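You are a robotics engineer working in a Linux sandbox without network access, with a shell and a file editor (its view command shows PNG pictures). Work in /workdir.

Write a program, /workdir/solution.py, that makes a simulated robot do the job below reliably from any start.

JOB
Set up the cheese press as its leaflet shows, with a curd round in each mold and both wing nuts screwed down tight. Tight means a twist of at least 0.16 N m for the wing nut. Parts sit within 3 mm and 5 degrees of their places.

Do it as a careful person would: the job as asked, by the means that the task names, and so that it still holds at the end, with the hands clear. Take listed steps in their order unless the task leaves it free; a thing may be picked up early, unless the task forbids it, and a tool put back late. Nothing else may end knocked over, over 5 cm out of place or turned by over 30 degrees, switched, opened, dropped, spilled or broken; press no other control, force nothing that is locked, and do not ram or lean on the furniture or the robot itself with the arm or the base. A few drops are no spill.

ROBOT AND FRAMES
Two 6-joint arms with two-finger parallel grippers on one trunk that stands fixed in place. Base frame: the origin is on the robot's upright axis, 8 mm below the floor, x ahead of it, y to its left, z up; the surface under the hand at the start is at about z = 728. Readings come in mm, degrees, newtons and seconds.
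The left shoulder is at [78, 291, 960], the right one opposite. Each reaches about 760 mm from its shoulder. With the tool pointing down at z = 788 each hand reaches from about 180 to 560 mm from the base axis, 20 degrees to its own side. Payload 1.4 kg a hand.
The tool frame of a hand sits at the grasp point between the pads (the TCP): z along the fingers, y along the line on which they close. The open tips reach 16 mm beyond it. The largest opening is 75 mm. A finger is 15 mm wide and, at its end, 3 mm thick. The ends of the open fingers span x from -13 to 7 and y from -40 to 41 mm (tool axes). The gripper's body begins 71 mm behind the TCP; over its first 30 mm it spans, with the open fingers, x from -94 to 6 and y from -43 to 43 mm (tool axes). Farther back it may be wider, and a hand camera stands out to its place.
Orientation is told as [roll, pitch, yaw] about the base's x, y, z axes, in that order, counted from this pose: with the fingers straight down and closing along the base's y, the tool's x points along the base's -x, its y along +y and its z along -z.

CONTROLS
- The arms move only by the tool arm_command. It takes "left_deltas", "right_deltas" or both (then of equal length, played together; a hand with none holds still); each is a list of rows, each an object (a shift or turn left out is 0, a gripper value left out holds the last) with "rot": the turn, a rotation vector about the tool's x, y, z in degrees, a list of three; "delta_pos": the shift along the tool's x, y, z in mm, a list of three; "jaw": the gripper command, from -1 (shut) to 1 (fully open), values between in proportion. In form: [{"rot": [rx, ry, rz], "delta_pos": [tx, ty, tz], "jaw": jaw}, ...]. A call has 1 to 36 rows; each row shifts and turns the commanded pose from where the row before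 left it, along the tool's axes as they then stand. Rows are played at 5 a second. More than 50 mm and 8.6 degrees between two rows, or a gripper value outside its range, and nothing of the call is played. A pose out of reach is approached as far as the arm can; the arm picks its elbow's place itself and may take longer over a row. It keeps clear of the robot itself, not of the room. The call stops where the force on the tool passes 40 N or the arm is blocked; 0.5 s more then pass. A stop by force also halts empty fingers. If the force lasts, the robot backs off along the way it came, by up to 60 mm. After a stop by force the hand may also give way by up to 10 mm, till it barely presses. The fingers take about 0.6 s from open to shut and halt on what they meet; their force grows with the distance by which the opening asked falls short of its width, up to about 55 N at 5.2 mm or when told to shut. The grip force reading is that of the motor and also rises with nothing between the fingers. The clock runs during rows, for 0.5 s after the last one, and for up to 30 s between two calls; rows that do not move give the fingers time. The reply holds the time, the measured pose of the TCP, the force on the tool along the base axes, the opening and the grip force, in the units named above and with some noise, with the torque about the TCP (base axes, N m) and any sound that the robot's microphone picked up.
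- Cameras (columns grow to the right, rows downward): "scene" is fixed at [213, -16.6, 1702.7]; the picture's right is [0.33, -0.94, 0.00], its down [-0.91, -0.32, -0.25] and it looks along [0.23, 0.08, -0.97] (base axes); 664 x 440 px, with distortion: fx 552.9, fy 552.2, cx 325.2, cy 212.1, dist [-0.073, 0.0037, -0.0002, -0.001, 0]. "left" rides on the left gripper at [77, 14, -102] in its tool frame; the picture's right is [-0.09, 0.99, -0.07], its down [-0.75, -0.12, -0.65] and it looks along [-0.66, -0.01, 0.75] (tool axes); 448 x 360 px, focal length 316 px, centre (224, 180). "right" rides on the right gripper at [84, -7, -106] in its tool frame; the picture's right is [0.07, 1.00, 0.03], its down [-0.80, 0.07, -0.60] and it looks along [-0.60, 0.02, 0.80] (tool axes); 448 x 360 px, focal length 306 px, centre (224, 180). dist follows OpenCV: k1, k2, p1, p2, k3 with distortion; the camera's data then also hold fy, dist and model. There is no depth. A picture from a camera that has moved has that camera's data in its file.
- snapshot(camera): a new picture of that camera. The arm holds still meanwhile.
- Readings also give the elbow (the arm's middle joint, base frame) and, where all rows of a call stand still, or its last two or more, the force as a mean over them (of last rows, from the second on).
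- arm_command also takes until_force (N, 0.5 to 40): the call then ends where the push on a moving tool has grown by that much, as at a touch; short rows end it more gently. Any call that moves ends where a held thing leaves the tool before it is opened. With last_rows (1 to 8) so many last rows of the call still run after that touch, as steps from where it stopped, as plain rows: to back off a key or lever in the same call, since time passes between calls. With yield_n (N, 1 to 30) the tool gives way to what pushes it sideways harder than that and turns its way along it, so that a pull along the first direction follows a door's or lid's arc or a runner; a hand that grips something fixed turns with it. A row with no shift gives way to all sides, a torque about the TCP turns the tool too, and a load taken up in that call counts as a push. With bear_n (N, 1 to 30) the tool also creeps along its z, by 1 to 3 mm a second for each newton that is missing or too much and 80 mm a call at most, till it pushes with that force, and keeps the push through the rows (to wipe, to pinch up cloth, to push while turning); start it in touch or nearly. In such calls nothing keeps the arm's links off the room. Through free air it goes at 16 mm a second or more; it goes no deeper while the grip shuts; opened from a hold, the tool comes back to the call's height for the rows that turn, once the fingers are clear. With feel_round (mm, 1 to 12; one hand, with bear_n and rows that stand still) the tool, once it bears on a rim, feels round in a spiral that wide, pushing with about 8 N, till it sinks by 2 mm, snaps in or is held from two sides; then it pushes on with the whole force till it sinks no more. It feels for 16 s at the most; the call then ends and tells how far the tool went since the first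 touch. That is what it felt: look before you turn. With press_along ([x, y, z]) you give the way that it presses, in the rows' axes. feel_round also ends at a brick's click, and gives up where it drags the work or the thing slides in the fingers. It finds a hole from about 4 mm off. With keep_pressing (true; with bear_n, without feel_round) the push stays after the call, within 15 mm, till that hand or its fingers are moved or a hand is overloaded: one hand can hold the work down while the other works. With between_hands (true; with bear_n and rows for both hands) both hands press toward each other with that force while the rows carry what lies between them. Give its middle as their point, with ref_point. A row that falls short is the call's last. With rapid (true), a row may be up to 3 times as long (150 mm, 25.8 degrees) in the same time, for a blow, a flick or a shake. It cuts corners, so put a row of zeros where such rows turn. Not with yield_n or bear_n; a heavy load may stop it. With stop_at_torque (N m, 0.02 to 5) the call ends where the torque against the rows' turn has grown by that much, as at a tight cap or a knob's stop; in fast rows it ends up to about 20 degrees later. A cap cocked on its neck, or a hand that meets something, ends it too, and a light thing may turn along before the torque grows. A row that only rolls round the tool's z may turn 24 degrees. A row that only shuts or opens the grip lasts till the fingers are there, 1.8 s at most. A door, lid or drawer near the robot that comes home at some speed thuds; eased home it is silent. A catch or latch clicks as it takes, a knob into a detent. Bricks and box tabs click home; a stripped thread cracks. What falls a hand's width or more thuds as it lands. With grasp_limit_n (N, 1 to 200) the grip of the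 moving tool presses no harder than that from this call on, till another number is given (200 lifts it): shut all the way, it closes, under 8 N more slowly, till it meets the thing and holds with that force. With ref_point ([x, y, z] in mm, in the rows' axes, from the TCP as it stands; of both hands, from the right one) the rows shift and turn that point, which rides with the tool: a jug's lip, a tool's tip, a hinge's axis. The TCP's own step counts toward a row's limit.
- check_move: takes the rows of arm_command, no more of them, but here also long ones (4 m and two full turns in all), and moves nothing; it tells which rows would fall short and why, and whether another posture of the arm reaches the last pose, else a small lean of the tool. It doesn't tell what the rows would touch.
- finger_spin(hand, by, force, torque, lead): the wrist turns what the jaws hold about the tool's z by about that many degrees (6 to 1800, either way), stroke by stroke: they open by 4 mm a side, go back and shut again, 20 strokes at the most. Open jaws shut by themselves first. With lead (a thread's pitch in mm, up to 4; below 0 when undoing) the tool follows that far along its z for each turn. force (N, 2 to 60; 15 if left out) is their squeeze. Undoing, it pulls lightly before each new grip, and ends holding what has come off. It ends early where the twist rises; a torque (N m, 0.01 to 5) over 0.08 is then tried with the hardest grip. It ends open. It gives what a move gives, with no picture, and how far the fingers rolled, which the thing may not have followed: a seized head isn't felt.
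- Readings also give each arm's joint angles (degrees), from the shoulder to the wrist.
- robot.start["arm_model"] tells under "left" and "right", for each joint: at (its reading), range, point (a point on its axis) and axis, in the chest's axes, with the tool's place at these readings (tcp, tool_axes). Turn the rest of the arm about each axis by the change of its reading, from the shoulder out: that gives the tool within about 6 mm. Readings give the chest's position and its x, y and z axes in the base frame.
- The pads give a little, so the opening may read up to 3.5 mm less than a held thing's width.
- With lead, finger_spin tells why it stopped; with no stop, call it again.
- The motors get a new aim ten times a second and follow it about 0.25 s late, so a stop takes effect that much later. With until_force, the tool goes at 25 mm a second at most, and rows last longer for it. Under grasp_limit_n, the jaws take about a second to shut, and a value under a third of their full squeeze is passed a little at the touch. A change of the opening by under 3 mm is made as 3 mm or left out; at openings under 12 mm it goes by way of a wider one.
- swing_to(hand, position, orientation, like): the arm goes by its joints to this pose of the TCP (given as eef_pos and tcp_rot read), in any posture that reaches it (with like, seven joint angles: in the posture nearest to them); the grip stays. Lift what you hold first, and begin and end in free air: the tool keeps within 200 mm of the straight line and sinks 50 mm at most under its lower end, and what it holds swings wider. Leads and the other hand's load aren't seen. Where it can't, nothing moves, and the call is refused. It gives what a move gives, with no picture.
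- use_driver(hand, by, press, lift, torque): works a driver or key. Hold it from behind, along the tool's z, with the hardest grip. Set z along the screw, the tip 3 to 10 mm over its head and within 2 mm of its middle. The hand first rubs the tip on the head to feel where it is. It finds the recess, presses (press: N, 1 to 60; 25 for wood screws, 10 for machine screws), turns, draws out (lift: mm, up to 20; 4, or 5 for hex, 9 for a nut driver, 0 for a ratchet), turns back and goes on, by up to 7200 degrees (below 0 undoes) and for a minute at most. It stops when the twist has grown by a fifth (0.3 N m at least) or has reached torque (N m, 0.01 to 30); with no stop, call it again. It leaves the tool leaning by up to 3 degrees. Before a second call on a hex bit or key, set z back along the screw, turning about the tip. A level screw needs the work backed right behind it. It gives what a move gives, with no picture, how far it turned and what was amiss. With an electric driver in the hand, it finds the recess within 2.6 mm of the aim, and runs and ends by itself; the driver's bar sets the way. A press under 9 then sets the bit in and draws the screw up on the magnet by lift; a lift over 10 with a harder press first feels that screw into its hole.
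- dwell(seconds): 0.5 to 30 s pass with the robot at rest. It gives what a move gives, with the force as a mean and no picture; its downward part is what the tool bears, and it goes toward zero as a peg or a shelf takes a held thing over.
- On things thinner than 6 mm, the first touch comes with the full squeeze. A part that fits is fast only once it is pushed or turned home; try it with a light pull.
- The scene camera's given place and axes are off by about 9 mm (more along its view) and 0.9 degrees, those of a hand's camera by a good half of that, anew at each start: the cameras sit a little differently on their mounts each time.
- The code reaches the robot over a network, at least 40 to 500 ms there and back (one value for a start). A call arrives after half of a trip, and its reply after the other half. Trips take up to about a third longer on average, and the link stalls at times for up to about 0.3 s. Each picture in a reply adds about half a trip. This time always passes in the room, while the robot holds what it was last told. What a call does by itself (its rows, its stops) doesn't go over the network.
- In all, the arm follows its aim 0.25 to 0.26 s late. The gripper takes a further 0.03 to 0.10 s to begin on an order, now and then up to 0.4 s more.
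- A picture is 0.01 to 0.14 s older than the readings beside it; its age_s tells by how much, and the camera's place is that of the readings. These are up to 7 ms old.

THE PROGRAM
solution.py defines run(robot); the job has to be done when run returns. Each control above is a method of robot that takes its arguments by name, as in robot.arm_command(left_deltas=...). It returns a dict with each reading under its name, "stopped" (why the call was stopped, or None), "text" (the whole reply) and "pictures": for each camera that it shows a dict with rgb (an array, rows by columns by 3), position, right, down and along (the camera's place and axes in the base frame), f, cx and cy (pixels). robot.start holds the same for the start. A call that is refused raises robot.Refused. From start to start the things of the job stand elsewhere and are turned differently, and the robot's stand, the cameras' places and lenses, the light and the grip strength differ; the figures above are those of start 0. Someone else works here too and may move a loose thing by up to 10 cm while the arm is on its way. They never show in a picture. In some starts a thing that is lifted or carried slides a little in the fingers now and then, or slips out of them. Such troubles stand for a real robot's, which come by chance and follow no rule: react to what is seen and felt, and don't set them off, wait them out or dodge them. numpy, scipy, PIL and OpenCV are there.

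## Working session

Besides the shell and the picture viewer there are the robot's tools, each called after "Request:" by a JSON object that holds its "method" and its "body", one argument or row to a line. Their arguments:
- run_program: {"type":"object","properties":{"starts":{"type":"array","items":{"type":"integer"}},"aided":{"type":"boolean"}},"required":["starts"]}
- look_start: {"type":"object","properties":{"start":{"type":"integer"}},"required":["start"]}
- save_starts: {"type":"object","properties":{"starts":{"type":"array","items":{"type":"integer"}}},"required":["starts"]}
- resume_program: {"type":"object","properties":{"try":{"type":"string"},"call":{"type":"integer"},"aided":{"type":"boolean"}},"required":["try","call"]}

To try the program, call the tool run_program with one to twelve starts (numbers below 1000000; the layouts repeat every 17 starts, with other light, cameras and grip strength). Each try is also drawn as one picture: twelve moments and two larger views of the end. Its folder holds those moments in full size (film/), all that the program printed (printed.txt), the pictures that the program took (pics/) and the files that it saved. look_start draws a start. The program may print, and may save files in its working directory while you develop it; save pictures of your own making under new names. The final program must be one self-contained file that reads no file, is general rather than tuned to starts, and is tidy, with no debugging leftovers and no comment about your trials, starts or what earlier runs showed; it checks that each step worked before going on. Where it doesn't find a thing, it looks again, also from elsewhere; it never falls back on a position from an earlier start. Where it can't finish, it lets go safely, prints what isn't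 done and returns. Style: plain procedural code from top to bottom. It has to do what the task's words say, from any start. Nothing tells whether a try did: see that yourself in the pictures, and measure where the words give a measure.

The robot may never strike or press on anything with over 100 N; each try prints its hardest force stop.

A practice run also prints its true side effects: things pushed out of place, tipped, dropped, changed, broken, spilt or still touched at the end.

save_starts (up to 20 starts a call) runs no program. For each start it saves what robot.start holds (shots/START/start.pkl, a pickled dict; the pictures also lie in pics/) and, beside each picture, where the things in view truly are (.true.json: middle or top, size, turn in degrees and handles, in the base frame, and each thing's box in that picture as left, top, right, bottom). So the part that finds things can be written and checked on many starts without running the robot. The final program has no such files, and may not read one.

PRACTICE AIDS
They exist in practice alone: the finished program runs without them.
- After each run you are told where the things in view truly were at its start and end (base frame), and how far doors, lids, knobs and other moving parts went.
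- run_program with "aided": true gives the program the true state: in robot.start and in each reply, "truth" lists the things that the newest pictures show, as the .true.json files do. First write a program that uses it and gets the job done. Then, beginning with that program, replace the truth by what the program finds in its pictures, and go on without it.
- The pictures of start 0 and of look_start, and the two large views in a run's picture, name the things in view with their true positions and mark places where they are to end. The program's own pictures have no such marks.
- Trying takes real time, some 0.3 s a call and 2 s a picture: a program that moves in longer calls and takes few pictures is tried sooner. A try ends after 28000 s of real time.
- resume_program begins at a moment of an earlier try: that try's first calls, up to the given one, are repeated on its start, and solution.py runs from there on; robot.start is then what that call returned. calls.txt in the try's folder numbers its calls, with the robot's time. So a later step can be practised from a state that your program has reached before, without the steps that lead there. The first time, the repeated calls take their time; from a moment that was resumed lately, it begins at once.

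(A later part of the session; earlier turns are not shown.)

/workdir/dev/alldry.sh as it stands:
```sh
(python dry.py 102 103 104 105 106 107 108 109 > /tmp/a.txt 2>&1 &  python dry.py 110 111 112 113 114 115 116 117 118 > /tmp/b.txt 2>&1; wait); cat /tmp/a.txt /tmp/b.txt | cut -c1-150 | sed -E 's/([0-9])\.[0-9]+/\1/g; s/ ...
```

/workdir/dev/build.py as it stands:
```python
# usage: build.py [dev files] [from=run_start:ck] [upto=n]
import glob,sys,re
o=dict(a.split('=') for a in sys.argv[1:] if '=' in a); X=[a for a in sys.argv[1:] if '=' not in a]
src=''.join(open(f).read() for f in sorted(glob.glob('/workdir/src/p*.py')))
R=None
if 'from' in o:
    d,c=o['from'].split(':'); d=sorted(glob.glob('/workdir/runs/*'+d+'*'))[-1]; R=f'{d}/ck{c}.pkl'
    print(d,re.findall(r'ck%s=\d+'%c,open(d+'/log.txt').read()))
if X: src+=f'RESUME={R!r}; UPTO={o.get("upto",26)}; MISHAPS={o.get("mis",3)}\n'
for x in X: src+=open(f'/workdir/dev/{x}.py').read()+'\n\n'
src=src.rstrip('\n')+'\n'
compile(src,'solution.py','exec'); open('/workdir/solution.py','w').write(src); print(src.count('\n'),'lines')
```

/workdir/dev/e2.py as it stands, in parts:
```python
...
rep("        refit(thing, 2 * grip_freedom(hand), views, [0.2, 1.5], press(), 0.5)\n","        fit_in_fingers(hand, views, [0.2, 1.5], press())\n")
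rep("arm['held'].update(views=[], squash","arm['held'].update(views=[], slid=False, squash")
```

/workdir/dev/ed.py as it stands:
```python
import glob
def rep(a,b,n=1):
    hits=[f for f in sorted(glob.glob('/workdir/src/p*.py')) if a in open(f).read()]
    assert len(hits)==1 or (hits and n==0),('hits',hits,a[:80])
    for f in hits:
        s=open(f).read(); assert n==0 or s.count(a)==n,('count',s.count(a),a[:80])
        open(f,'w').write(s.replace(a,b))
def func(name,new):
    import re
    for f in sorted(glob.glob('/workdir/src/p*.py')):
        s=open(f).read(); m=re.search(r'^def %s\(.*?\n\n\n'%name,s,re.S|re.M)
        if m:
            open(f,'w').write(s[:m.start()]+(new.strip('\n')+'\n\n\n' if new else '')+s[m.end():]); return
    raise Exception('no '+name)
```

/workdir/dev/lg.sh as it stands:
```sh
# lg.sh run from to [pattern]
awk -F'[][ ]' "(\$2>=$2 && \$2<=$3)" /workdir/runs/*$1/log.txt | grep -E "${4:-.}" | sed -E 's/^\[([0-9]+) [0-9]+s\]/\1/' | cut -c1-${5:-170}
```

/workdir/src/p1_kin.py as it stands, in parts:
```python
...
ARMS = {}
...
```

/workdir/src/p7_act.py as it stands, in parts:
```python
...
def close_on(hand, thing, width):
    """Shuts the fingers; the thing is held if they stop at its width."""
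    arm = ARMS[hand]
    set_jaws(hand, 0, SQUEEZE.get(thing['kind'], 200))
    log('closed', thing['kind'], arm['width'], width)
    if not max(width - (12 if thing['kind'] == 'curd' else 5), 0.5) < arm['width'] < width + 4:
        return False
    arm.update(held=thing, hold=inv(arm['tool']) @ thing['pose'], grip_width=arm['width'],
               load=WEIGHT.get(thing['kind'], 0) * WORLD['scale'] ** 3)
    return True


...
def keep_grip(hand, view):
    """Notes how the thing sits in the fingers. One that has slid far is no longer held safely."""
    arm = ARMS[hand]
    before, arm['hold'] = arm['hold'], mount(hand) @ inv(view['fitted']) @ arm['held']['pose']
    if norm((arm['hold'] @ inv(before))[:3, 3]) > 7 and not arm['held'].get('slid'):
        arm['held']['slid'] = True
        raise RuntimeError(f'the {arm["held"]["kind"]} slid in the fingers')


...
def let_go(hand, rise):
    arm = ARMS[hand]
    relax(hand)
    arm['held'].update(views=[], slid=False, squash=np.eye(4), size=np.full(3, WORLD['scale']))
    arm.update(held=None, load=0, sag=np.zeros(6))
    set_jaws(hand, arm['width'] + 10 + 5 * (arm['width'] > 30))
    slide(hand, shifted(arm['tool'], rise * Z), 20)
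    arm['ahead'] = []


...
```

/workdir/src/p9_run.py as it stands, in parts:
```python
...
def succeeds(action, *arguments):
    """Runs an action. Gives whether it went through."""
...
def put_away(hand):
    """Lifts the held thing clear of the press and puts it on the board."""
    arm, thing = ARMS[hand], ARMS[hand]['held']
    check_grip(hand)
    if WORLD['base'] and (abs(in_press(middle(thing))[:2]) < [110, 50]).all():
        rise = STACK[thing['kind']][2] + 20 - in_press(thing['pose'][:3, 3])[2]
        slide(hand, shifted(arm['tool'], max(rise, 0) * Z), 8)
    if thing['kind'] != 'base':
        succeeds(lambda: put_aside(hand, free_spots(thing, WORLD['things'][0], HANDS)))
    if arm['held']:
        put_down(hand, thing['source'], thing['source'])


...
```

```bash
cd /workdir/dev; cat > e3.py <<'E'
from ed import *
rep('''    if norm((arm['hold'] @ inv(before))[:3, 3]) > 7 and not arm['held'].get('slid'):
        arm['held']['slid'] = True
''','''    arm['slid'] = arm['slid'] + (arm['hold'] @ inv(before))[:3, 3]
    if arm['firm'] and norm(arm['slid']) > 8:
        arm['firm'] = False
''')
rep("views=[], slid=False, squash","views=[], squash")
rep("grip_width=arm['width'],\n","grip_width=arm['width'], slid=0, firm=True,\n")
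rep('''    """Lifts the held thing clear of the press and puts it on the board."""
    arm, thing = ARMS[hand], ARMS[hand]['held']
''','''    """Lifts the held thing clear of the press and puts it on the board, or back where it has just been taken from."""
    arm, thing = ARMS[hand], ARMS[hand]['held']
    arm['firm'] = False
''')
rep("    if thing['kind'] != 'base':\n        succeeds(","    if thing['kind'] != 'base' and norm((thing['pose'] - thing['source'])[:3, 3]) > 70:\n        succeeds(")
E
python e3.py; bash alldry.sh
```

```text
102 | spots pan left -2 [468. 192.]  | nut [234 135 747] tilt 90 right 51 -4   | spots nut left -2 [300. 216.]  | nut [300. 216. 748] tilt 0 left 10 -3   | nut [ 275 -245 749] tilt 1 right 10 -4   | cpu 23 s, motion 1357 s, undone 0 |
103 | spots pan left -2 [444. 156.]  | spots curd left -2 [420. 312.]  | spots spring left -2 [384. 252.]  | spots mold right -5 [420 312] tipped 8 | bar [308 100 710] tilt 1 right 30 -14   | nut [ 426 -169 725] tilt 2 right 3 -8   | spots nut right -2 [384. 216.]  | nut [384. 216. 725] tilt 0 left 10 -4   | nut [582 223 724] tilt 86 left 48 -6   | spots nut right -3 [ 552. -144.]  | nut [ 552. -144. 725] tilt 0 right 10 -4   | cpu 29 s, motion 1480 s, undone 0 |
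104 | spots pan left -2 [372. 264.]  | spots bar left -2 [528. 120.]  | spots spring left -2 [492. 264.]  | spots washer left -3 [516. 240.]  | nut [ 341 -156 734] tilt 88 right 52 -4   | spots nut left -2 [384. 228.]  | nut [384. 228. 735] tilt 0 left 10 -3   | nut [429 158 734 ] tilt 91 left 73 -4   | spots nut right -2 [ 528. -156.]  | nut [ 528. -156. 735] tilt 0 right 10 -3   | cpu 25 s, motion 1478 s, undone 0 |
105 | spots pan left -3 [420. 264.]  | spring [182 -24 725] tilt 92 left 679 -45  AWKWARD | spots spring left -7 [ 419 -192] tipped 16 | washer [171 233 721] tilt 8 left 402 -30  AWKWARD | nut [ 302 -180 738] tilt 90 right 52 -5   | spots nut left -2 [396. 228.]  | nut [396. 228. 738] tilt 0 left 10 -3   | nut [545 283 724] tilt 97 left 73 -5   | spots nut right -2 [ 408. -192.]  | nut [ 408. -192. 738] tilt 0 right 10 -3   | cpu 41 s, motion 1430 s, undone 0 |
106 | spots pan left -2 [396. 228.]  | spots bar right -2 [ 468. -132.]  | spots spring left -2 [480. 264.]  | spots spring left -2 [444. 276.]  | spots washer left -2 [480. 216.]  | pan [396. 228. 728] tilt 0 left 93 -14   | spots mold right -4 [372 228] tipped 8 | nut [ 336 -152 728] tilt 2 left 8 -5   | nut [565 316 725] tilt 94 left 72 -10   | spots nut right -7 [ 468. -120.]  | nut [ 468. -120. 727] tilt 0 right 10 -3   | cpu 33 s, motion 1462 s, undone 0 |
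107 | spots pan right -2 [ 468. -192.]  | bar [393 -3 739] tilt 3 left 32 -15   | spots bar left -4 [384. 180.]  | pan [ 468. -192. 742] tilt 0 right 106 -17   | nut [ 431 -235 741] tilt 1 right 5 -7   | spots nut right -3 [384. 192.]  | nut [384. 192. 741] tilt 0 left 10 -4   | nut [309 186 727] tilt 89 left 72 -4   | spots nut right -2 [ 396. -216.]  | nut [ 396. -216. 741] tilt 0 right 10 -4   | cpu 29 s, motion 1429 s, undone 0 |
108 | spots pan right -2 [300. 180.]  | curd [625 39 738] tilt 90 right 16 -19   | spots curd right -11 [ 518 -112] tipped 8 | nut [450 24 736] tilt 92 right 52 -5   | spots nut left -2 [336. 204.]  | nut [336. 204. 738] tilt 0 left 10 -3   | nut [ 314. -282 738] tilt 0 right 31 -6   | spots nut right -2 [ 384. -240.]  | nut [ 384. -240. 738] tilt 0 right 10 -4   | cpu 29 s, motion 1408 s, undone 0 |
109 | spots pan right -2 [ 492. -108.]  | spots bar left -3 [384. 168.]  | curd [724 68 743] tilt 86 left 999 -27  AWKWARD | spots curd left -8 [418 250] tipped 16 | nut [ 400 -271 743] tilt 4 left 22 -15   | spots nut left -3 [468. 228.]  | nut [468. 228. 742] tilt 0 left 10 -4   | nut [375 213 741] tilt 88 left 51 -5   | spots nut right -2 [ 384. -228.]  | nut [ 384. -228. 742] tilt 0 right 10 -4   | cpu 37 s, motion 1456 s, undone 0 |
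110 | spots pan left -2 [456. 180.]  | spots follower left -2 [288. 240.]  | nut [290 117 739] tilt 90 right 51 -5   | spots nut left -2 [300. 216.]  | nut [300. 216. 740] tilt 0 left 10 -3   | nut [ 301 -255 740] tilt 0 right 31 -6   | spots nut right -2 [ 360. -228.]  | nut [ 360. -228. 740] tilt 0 right 10 -3   | cpu 24 s, motion 1405 s, undone 0 |
111 | spots pan right -3 [ 480. -228.]  | spots bar right -2 [ 468. -348.]  | spots washer right -2 [ 348. -216.]  | nut [ 355 -330 729] tilt 88 right 73 -5   | spots nut left -2 [528. 120.]  | nut [528. 120. 732] tilt 0 left 10 -4   | nut [660 10 730] tilt 89 right 485 -23  AWKWARD | spots nut right -3 [ 348. -252.]  | nut [ 348. -252. 732] tilt 0 right 10 -3   | cpu 33 s, motion 1503 s, undone 0 |
112 | spots pan right -2 [ 468. -228.]  | spots bar right -7 [ 396. -228.]  | spots washer left -2 [384. 168.]  | nut [ 358 -337 735] tilt 94 right 47 -7   | spots nut left -2 [384. 168.]  | nut [384. 168. 738] tilt 0 left 10 -3   | nut [448 150 737] tilt 92 left 54 -11   | spots nut right -2 [ 408. -228.]  | nut [ 408. -228. 738] tilt 0 right 10 -3   | cpu 25 s, motion 1487 s, undone 0 |
113 | spots pan left -2 [552. 72.]  | bar [376 8 733] tilt 3 left 49 -15   | spots bar left -4 [432. 240.]  | nut [ 355 -246 735] tilt 3 left 2 -7   | spots nut left -2 [408. 216.]  | nut [408. 216. 735] tilt 0 left 10 -3   | nut [570 242 733] tilt 92 left 71 -5   | spots nut right -2 [ 468. -228.]  | nut [ 468. -228. 735] tilt 0 right 10 -3   | cpu 33 s, motion 1421 s, undone 0 |
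114 | spots pan right -2 [ 504. -240.]  | spots bar right -2 [ 396. -144.]  | spots curd left -2 [348. 192.]  | nut [ 374 -287 742] tilt 3 right 5 -6   | spots nut right -2 [348. 192.]  | nut [348. 192. 741] tilt 0 left 10 -4   | nut [405 151. 739] tilt 93 left 73 -4   | spots nut right -2 [ 372. -228.]  | nut [ 372. -228. 741] tilt 0 right 10 -3   | cpu 29 s, motion 1450 s, undone 0 |
115 | spots pan right -2 [ 396. -228.]  | spots spring left -2 [432. 180.]  | nut [276 187 739] tilt 89 right 71 -5   | spots nut left -2 [300. 180.]  | nut [300. 180. 741] tilt 0 left 10 -3   | nut [ 299 -266 741] tilt 1 right 10 -4   | cpu 26 s, motion 1398 s, undone 0 |
116 | spots pan left -2 [456. 204.]  | spots bar right -6 [516. -72.]  | curd [ 658 -250 747] tilt 25 right 132 -19  AWKWARD | nut [ 399 -193 743] tilt 1 right 5 -13   | spots nut right -8 [407 215] tipped 8 | nut [408. 216. 743] tilt 0 left 10 -4   | nut [439 300 740] tilt 97 left 52 -5   | spots nut right -2 [ 384. -180.]  | nut [ 384. -180. 743] tilt 0 right 10 -4   | cpu 38 s, motion 1430 s, undone 0 |
117 | spots pan right -2 [ 444. -180.]  | spots bar left -3 [504. 156.]  | spots mold right -2 [ 444. -156.]  | nut [ 280 -199 746] tilt 90 right 73 -4   | spots nut left -2 [432. 216.]  | nut [432. 216. 747] tilt 0 left 10 -3   | nut [294 213 745] tilt 89 left 52 -7   | spots nut right -4 [ 444. -156.]  | nut [ 444. -156. 747] tilt 0 right 10 -3   | cpu 29 s, motion 1479 s, undone 0 |
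118 | spots pan left -2 [336. 360.]  | spots bar left -2 [336. 216.]  | spots spring left -2 [384. 240.]  | spots washer right -3 [480. -84.]  | nut [ 355 -102 739] tilt 89 right 73 -5   | spots nut left -2 [480. 324.]  | nut [480. 324. 740] tilt 0 left 10 -3   | nut [263 232 727] tilt 91 left 1805 -13  AWKWARD | spots nut right -2 [ 480. -108.]  | nut [ 480. -108. 740] tilt 0 right 10 -3   | cpu 28 s, motion 1482 s, undone 0 |
```

```bash
cd /workdir/dev; python build.py logf ck x5 rec mis=5
```

```text
2282 lines
```

Request:
{"method": "run_program", "body": {
  "starts": [122,123,125,126],
  "aided": true
}}

```text
start 122: the program ran to its end; ended at 1453 s after 731 calls; force stops 0; side effects: none; picture: runs/027_start122/film.png
truly, at the start (base frame, mm): press base middle [504.0, 45.0, 818.0], turned -68.0 degrees; drip pan middle [330.0, 30.0, 744.0], turned 92.0 degrees; pressure bar middle [256.0, 52.0, 742.0], turned 93.0 degrees; curd round middle [277.0, 253.0, 752.0], turned 2.0 degrees; cheese mold middle [554.0, 217.0, 756.0], turned -12.0 degrees; wooden follower middle [300.0, -128.0, 754.0], turned 52.0 degrees; blue spring middle [181.0, -24.0, 730.0], turned -83.0 degrees; thick washer middle [171.0, 233.0, 727.0], turned -32.0 degrees; curd round middle [399.0, 189.0, 752.0], turned 73.0 degrees; cheese mold middle [524.0, -192.0, 762.0], turned -99.0 degrees; wooden follower middle [184.0, -112.0, 747.0], turned 87.0 degrees; blue spring middle [262.0, -102.0, 746.0], turned -92.0 degrees; thick washer middle [267.0, -171.0, 738.0], turned -131.0 degrees; wing nut middle [543.0, 284.0, 730.0], turned -102.0 degrees; wing nut middle [302.0, -180.0, 742.0], turned 94.0 degrees; napkin middle [294.0, -336.0, 743.0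], its own corners [[360.0, -265.0, 727.0], [203.0, -277.0, 738.0], [253.0, -408.0, 727.0], [383.0, -416.0, 730.0]], 26% lying open
truly, at the end (base frame, mm): press base middle [342.0, 15.0, 818.0], turned -90.0 degrees; drip pan middle [342.0, 15.0, 771.0], turned 90.0 degrees; pressure bar middle [341.0, 16.0, 852.0], turned 90.0 degrees; cheese mold middle [341.0, 49.0, 792.0], turned 37.0 degrees; wooden follower middle [340.0, -18.0, 823.0], turned 112.0 degrees; blue spring middle [181.0, -24.0, 730.0], turned -83.0 degrees; thick washer middle [171.0, 233.0, 727.0], turned -32.0 degrees; cheese mold middle [341.0, -18.0, 792.0], turned 22.0 degrees; wooden follower middle [342.0, 49.0, 823.0], turned -47.0 degrees; blue spring middle [262.0, -102.0, 746.0], turned -92.0 degrees; thick washer middle [267.0, -171.0, 738.0], turned -131.0 degrees; wing nut middle [543.0, 284.0, 730.0], turned -102.0 degrees; wing nut middle [302.0, -177.0, 741.0], turned 94.0 degrees; folded red t-shirt middle [283.0, 447.0, 753.0], turned -86.0 degrees; napkin middle [294.0, -336.0, 743.0], its own corners [[360.0, -265.0, 727.0], [203.0, -277.0, 738.0], [253.0, -408.0, 727.0], [383.0, -416.0, 730.0]], 26% lying open; pepper shaker middle [218.0, -494.0, 752.0], turned 179.0 degrees
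Mishap: no hand gets at a spring.
at step 10 ('spring', 84.4)
Mishap: no hand gets at a spring.
at step 11 ('spring', 84.4)
Mishap: no hand gets at a spring.
at step 12 ('spring', 84.4)
Mishap: no hand gets at a spring.
at step 13 ('spring', 84.4)
Mishap: no hand gets at a spring.
at step 14 ('spring', 84.4)
undone 6 [('spring', 84.4)]
real 1675 s, robot 1413 s

start 123: the program ran to its end; ended at 1351 s after 789 calls; force stops 0; side effects: none; picture: runs/027_start123/film.png
truly, at the start (base frame, mm): press base middle [554.0, 124.0, 811.0], turned -95.0 degrees; drip pan middle [399.0, 113.0, 737.0], turned -35.0 degrees; pressure bar middle [295.0, 91.0, 735.0], turned 102.0 degrees; curd round middle [438.0, 349.0, 745.0], turned -106.0 degrees; cheese mold middle [597.0, 301.0, 755.0], turned 9.0 degrees; wooden follower middle [263.0, 240.0, 747.0], turned -21.0 degrees; blue spring middle [348.0, 65.0, 739.0], turned 175.0 degrees; thick washer middle [274.0, 304.0, 731.0], turned 143.0 degrees; curd round middle [413.0, -62.0, 745.0], turned 150.0 degrees; cheese mold middle [662.0, -83.0, 752.0], turned 38.0 degrees; wooden follower middle [652.0, 69.0, 742.0], turned 130.0 degrees; blue spring middle [336.0, -31.0, 739.0], turned 13.0 degrees; thick washer middle [350.0, -89.0, 731.0], turned 15.0 degrees; wing nut middle [555.0, 330.0, 735.0], turned 63.0 degrees; wing nut middle [333.0, -143.0, 737.0], turned 47.0 degrees; blue work board middle [453.0, 100.0, 721.0], turned -86.0 degrees
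truly, at the end (base frame, mm): press base middle [331.0, 28.0, 811.0], turned -99.0 degrees; drip pan middle [331.0, 29.0, 763.0], turned -99.0 degrees; pressure bar middle [463.0, -124.0, 735.0], turned 16.0 degrees; cheese mold middle [336.0, 61.0, 785.0], turned -62.0 degrees; wooden follower middle [336.0, 60.0, 816.0], turned -46.0 degrees; blue spring middle [430.0, 301.0, 739.0], turned 159.0 degrees; thick washer middle [274.0, 304.0, 731.0], turned 143.0 degrees; curd round middle [328.0, -9.0, 778.0], turned 175.0 degrees; cheese mold middle [327.0, -10.0, 787.0], turned 85.0 degrees; wooden follower middle [343.0, 242.0, 747.0], turned -178.0 degrees; blue spring middle [466.0, 275.0, 739.0], turned 67.0 degrees; thick washer middle [483.0, -48.0, 731.0], turned -163.0 degrees; wing nut middle [556.0, 332.0, 735.0], turned 63.0 degrees; wing nut middle [333.0, -143.0, 737.0], turned 47.0 degrees; pepper shaker middle [320.0, -430.0, 746.0], turned 147.0 degrees; folded red t-shirt middle [355.0, 493.0, 747.0], turned -84.0 degrees
Mishap: the follower slid in the fingers.
at step 9 ('follower', -33.8)
Mishap: no curd is to be seen.
at step 10 ('curd', -33.8)
Mishap: no curd is to be seen.
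at step 11 ('curd', -33.8)
Mishap: no curd is to be seen.
at step 12 ('curd', -33.8)
Mishap: no curd is to be seen.
at step 13 ('curd', -33.8)
undone 10 [('curd', -33.8)]
real 1707 s, robot 1367 s

start 125: the program ran to its end; ended at 2695 s after 1637 calls; force stops 0; side effects: none; picture: runs/027_start125/film.png
truly, at the start (base frame, mm): press base middle [570.0, -97.0, 820.0], turned -176.0 degrees; drip pan middle [367.0, -50.0, 743.0], turned 76.0 degrees; pressure bar middle [250.0, -50.0, 741.0], turned -93.0 degrees; curd round middle [620.0, 32.0, 744.0], turned -92.0 degrees; cheese mold middle [511.0, 101.0, 762.0], turned 1.0 degrees; wooden follower middle [224.0, 141.0, 748.0], turned -83.0 degrees; blue spring middle [410.0, 87.0, 745.0], turned 112.0 degrees; thick washer middle [368.0, 191.0, 737.0], turned -75.0 degrees; curd round middle [210.0, -181.0, 746.0], turned 84.0 degrees; cheese mold middle [515.0, -237.0, 762.0], turned 138.0 degrees; wooden follower middle [378.0, -206.0, 753.0], turned 105.0 degrees; blue spring middle [307.0, -166.0, 745.0], turned 0.0 degrees; thick washer middle [316.0, -231.0, 737.0], turned 56.0 degrees; wing nut middle [445.0, 22.0, 741.0], turned -94.0 degrees; wing nut middle [286.0, -282.0, 743.0], turned -56.0 degrees; blue work board middle [404.0, -38.0, 726.0], turned -93.0 degrees
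truly, at the end (base frame, mm): press base middle [325.0, 25.0, 822.0], turned -98.0 degrees; drip pan middle [325.0, 25.0, 771.0], turned 82.0 degrees; pressure bar middle [325.0, 25.0, 857.0], turned 82.0 degrees; cheese mold middle [330.0, 58.0, 794.0], turned -116.0 degrees; wooden follower middle [331.0, 58.0, 827.0], turned 117.0 degrees; blue spring middle [337.0, 112.0, 879.0], turned 116.0 degrees; thick washer middle [337.0, 112.0, 897.0], turned -167.0 degrees; cheese mold middle [320.0, -9.0, 794.0], turned -127.0 degrees; wooden follower middle [320.0, -9.0, 827.0], turned 123.0 degrees; blue spring middle [313.0, -61.0, 879.0], turned 61.0 degrees; thick washer middle [313.0, -63.0, 897.0], turned -3.0 degrees; wing nut middle [337.0, 113.0, 912.0], turned -48.0 degrees; wing nut middle [313.0, -62.0, 912.0], turned 21.0 degrees; napkin middle [296.0, -415.0, 742.0], its own corners [[369.0, -355.0, 732.0], [215.0, -331.0, 752.0], [229.0, -466.0, 725.0], [362.0, -497.0, 725.0]], 24% lying open; folded red t-shirt middle [356.0, 367.0, 751.0], turned -91.0 degrees; bread basket middle [297.0, -416.0, 737.0], turned -93.0 degrees
Mishap: the pan does not go into its place.
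at step 2 ('pan', 0)
Mishap: the nut does not catch the thread.
at step 15 ('nut', 84.4)
Mishap: the nut does not catch the thread.
at step 18 ('nut', -84.4)
undone 0 []
real 4207 s, robot 3886 s

start 126: the program ran to its end; ended at 2423 s after 1240 calls; force stops 0; side effects: none; picture: runs/027_start126/film.png
truly, at the start (base frame, mm): press base middle [603.0, -11.0, 829.0], turned -80.0 degrees; drip pan middle [438.0, 14.0, 752.0], turned -87.0 degrees; pressure bar middle [363.0, -8.0, 750.0], turned 92.0 degrees; curd round middle [722.0, 63.0, 752.0], turned -82.0 degrees; cheese mold middle [523.0, 133.0, 770.0], turned 24.0 degrees; wooden follower middle [533.0, 246.0, 762.0], turned -1.0 degrees; blue spring middle [449.0, 129.0, 754.0], turned -60.0 degrees; thick washer middle [467.0, 238.0, 745.0], turned -139.0 degrees; curd round middle [556.0, -232.0, 760.0], turned -165.0 degrees; cheese mold middle [659.0, -230.0, 770.0], turned -165.0 degrees; wooden follower middle [417.0, -187.0, 762.0], turned -54.0 degrees; blue spring middle [368.0, -178.0, 754.0], turned -41.0 degrees; thick washer middle [374.0, -222.0, 745.0], turned 87.0 degrees; wing nut middle [375.0, 211.0, 749.0], turned 124.0 degrees; wing nut middle [396.0, -274.0, 751.0], turned 137.0 degrees; folded red t-shirt middle [416.0, 396.0, 760.0], turned -87.0 degrees
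truly, at the end (base frame, mm): press base middle [359.0, 3.0, 829.0], turned -96.0 degrees; drip pan middle [359.0, 3.0, 779.0], turned -96.0 degrees; pressure bar middle [358.0, 2.0, 864.0], turned 84.0 degrees; cheese mold middle [363.0, 37.0, 802.0], turned 74.0 degrees; wooden follower middle [364.0, 37.0, 834.0], turned 6.0 degrees; blue spring middle [367.0, 88.0, 885.0], turned 24.0 degrees; thick washer middle [366.0, 89.0, 903.0], turned 76.0 degrees; cheese mold middle [357.0, -31.0, 802.0], turned 144.0 degrees; wooden follower middle [357.0, -31.0, 834.0], turned -28.0 degrees; blue spring middle [350.0, -84.0, 885.0], turned -118.0 degrees; thick washer middle [350.0, -84.0, 903.0], turned 116.0 degrees; wing nut middle [350.0, -83.0, 926.0], turned 78.0 degrees; wing nut middle [367.0, 89.0, 918.0], turned 49.0 degrees; folded red t-shirt middle [416.0, 396.0, 760.0], turned -87.0 degrees; pepper shaker middle [334.0, -530.0, 756.0], turned 135.0 degrees; folded yellow t-shirt middle [414.0, 399.0, 739.0], turned -89.0 degrees
truly, parts that move: door lever turns from 0 (shut) to 40 (open) degrees: -0 at the start, -0 to -0 on the way, -0 at the end
Mishap: the press is not where it was.
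at step 15 ('nut', 84.4)
Mishap: the press is not where it was.
at step 16 ('nut', 84.4)
Mishap: the press is not where it was.
at step 17 ('nut', 84.4)
Mishap: the press is not where it was.
at step 18 ('nut', 84.4)
   [1231 2405s] arm_command right joints allow a turn about the tool's z of: [160.0, -80.0] | stopped in row 21 (right hand): the held thing left the tool; the commanded pose is now the measured one
Mishap: the nut slipped out of the fingers.
at step 20 ('nut', -84.4)
undone 1 [('nut', -84.4)]
real 3220 s, robot 2927 s
```

```bash
cd /workdir/dev; grep -E "STEP|MISHAP|review" ../runs/027_start125/log.txt | sed -E 's/^\[([0-9]+) [0-9]+s\]/\1/' | tr '\n' '|'; echo; bash lg.sh 027_start125 100 330 "take|grip|goal" | head -6;  bash lg.sh 027_start125 100 330 "thread|lower" | sed -E 's/ \[[^]]*\] lead/ L/' | head -50 | tr '\n' ' '; echo; bash lg.sh 027_start125 100 330 "sight" | sed -n '1~6p'
```

```text
54 STEP 1 base|123 STEP 2 ('pan', 0)|298 MISHAP the pan does not go into its place|368 review [3.7 0.1 0.8] 0.70|378 STEP 3 ('pan', 0)|448 STEP 4 ('curd', 33.8)|494 STEP 5 ('curd', -33.8)|538 STEP 6 ('mold', 33.8)|569 STEP 7 ('mold', -33.8)|600 STEP 8 ('follower', 33.8)|656 STEP 9 ('follower', -33.8)|691 STEP 10 ('bar', 0)|730 STEP 11 ('spring', 84.4)|761 STEP 12 ('spring', -84.4)|799 STEP 13 ('washer', 84.4)|832 STEP 14 ('washer', -84.4)|860 STEP 15 ('nut', 84.4)|983 MISHAP the nut does not catch the thread|1048 review [9.6 12.4 2.5] 0.36|1058 STEP 16 ('nut', 84.4)|1105 STEP 17 ('nut', 84.4)|1273 STEP 18 ('nut', -84.4)|1369 MISHAP the nut does not catch the thread|1435 review [-0.6 0.8 -1.9] 0.66|1445 STEP 19 ('nut', -84.4)|1474 STEP 20 ('nut', -84.4)|
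109 grip base [0.9 -1.6 1.5] [0.81 0.45 0.32] [0.84] [70]
109 goal right -2.2 [318.0 -3.0 728.6]
114 grip base [22.4 -0.3 6.7] [3.0 4.7 -9.9] [0.87 0.48] [95 178]
123 take pan [480.2 195.7 740.0] tilt 0 left 79 -12.2 [0.17 -0.05 -0.98] 
133 grip pan [0.05 0.01 0.33] [0.11 -0.07 -0.10] [0.64] [231]
133 goal left -2.5 [319.6 -4.1 757.6]
138 lower [-2.8 0.5 2.2] L [2.0 -0.4 -1.5] [-1.2 0.8 -0.2] 140 thread [-2.7 -0.3 16.7] [-2.7 0.2 19.5] 142 lower [4.1 1.0 6.4] L [0.2 -1.0 -1.5] [1.0 -3.4 7.5] 145 thread [2.4 -1.2 8.2] [2.8 -1.0 20.1] 147 lower [1.6 1.4 7.5] L [-0.8 -1.8 -1.5] [0.1 -2.1 5.8] 150 thread [1.4 -0.7 7.3] [1.8 -0.9 19.9] 152 lower [1.9 -0.8 6.9] L [-1.9 -1.3 -1.5] [-0.2 -2.6 7.2] 155 thread [0.6 -1.1 8.8] [1.0 -1.5 20.8] 157 lower [1.2 1.4 6.8] L [-2.7 -2.1 -1.5] [1.3 -2.8 6.9] 160 thread [0.3 0.3 7.5] [0.6 0.2 19.1] 162 lower [1.3 0.6 6.8] L [-3.5 -2.5 -1.5] [-0.3 -1.9 7.4] 165 thread [-2.2 -2.0 7.1] [-1.8 -1.7 20.2] 167 lower [-0.2 1.4 5.6] L [-3.3 -3.3 -1.5] [0.3 -1.6 8.2] 170 thread [-1.1 -1.1 8.9] [-0.8 -1.2 19.4] 172 lower [-0.6 -0.9 6.4] L [-3.0 -2.8 -1.5] [0.4 -2.1 8.0] 175 thread [1.2 0.6 4.4] [1.5 0.3 15.2] 177 lower [-2.1 -1.1 6.6] L [-1.7 -2.1 -1.5] [0.1 -2.0 7.6] 180 thread [-0.0 -0.3 5.5] [0.4 -0.2 16.5] 182 lower [-0.3 -0.4 7.5] L [-1.5 -1.8 -1.5] [1.1 -2.4 5.8] 185 thread [-0.6 -0.5 6.9] [-0.1 -0.7 20.7] 187 lower [1.9 1.4 7.3] L [-2.7 -2.7 -1.5] [-0.7 0.1 6.6] 190 thread [-1.0 -1.9 7.3] [-0.6 -1.8 19.8] 192 lower [-1.0 -1.3 6.7] L [-2.1 -1.9 -1.5] [0.0 -2.4 8.3] 195 thread [1.6 -0.2 4.5] [1.9 -0.2 16.6] 197 lower [0.2 -0.8 7.1] L [-2.2 -1.4 -1.5] [-0.3 -0.9 7.8] 200 thread [0.8 -0.7 6.7] [1.2 -1.1 19.1] 202 lower [-0.4 0.3 8.0] L [-2.0 -1.6 -1.5] [1.2 -0.1 7.4] 205 thread [0.0 1.5 5.3] [0.4 1.0 17.9] 207 lower [0.6 1.1 5.8] L [-2.4 -2.3 -1.5] [0.2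 -1.9 7.8] 210 thread [-2.0 -0.5 6.9] [-1.8 -0.0 17.9] 212 lower [-0.3 -0.3 4.6] L [-2.2 -2.1 -1.5] [-1.3 -2.2 8.7] 215 thread [-1.0 -1.9 8.9] [-1.0 -1.8 16.4] 217 lower [-0.0 -0.2 5.2] L [-2.2 -2.0 -1.5] [0.5 -2.0 6.5] 220 thread [-0.4 -0.9 8.0] [-0.3 -1.5 16.2] 222 lower [0.3 0.2 6.7] L [-2.4 -2.1 -1.5] [-1.0 -0.3 8.6] 225 thread [1.8 -1.3 7.0] [2.2 -1.5 19.9] 227 lower [-1.2 -0.5 6.6] L [-1.6 -1.8 -1.5] [-0.7 -1.7 8.8] 230 thread [3.7 1.1 5.0] [3.9 0.6 16.1] 232 lower [3.1 0.5 7.2] L [-3.4 -2.1 -1.5] [0.0 0.2 6.4] 235 thread [-4.1 -0.8 7.6] [-3.8 -2.2 20.4] 237 lower [-0.9 0.2 6.1] L [-2.9 -2.2 -1.5] [0.4 -1.0 7.6] 240 thread [-3.8 -0.6 4.7] [-3.7 0.1 16.6] 242 lower [-0.7 0.9 6.3] L [-2.5 -2.8 -1.5] [-0.8 -0.7 7.3] 245 thread [1.2 -3.5 6.3] [1.2 -3.6 18.5] 247 lower [0.2 -0.8 5.5] L [-2.6 -2.3 -1.5] [0.9 -0.7 8.4] 250 thread [2.3 -1.6 3.7] [2.1 -2.0 14.2] 252 lower [1.0 1.9 6.2] L [-3.2 -3.4 -1.5] [-1.0 -0.3 8.1] 255 thread [0.3 -0.9 5.2] [0.3 -0.7 19.5] 257 lower [-0.2 -1.5 5.4] L [-3.1 -2.5 -1.5] [0.2 0.2 7.8] 260 thread [2.2 0.6 3.8] [1.9 -0.6 13.2] 
137 sight base [-0.98 -0.33 -0.51] [0.00 0.68] pan [0.66 -0.63 0.07] [-0.55 -0.77 -0.22] [0.63 0.55] [231 240] 1.000
165 sight base [-0.40 0.12 0.01] [0.00 0.69] pan [0.11 -0.15 0.49] [0.45 -0.11 -0.02] [0.63 0.53] [235 232] 1.000
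195 sight base [0.36 -0.43 0.02] [0.00 0.68] pan [0.62 0.19 0.70] [0.49 -0.14 0.12] [0.62 0.52] [226 240] 1.000
225 sight base [-0.33 -0.03 -0.17] [0.00 0.69] pan [0.69 -0.03 0.63] [0.28 -0.10 -0.01] [0.58 0.53] [228 238] 1.001
255 sight base [0.02 -0.22 -0.08] [0.00 0.69] pan [0.70 -0.30 0.39] [0.06 0.40 -0.19] [0.46 0.51] [230 239] 1.003
285 sight base [0.05 -0.24 -0.16] [0.00 0.68] pan [0.60 0.15 0.56] [0.12 -0.30 -0.05] [0.46 0.52] [237 244] 1.005
```

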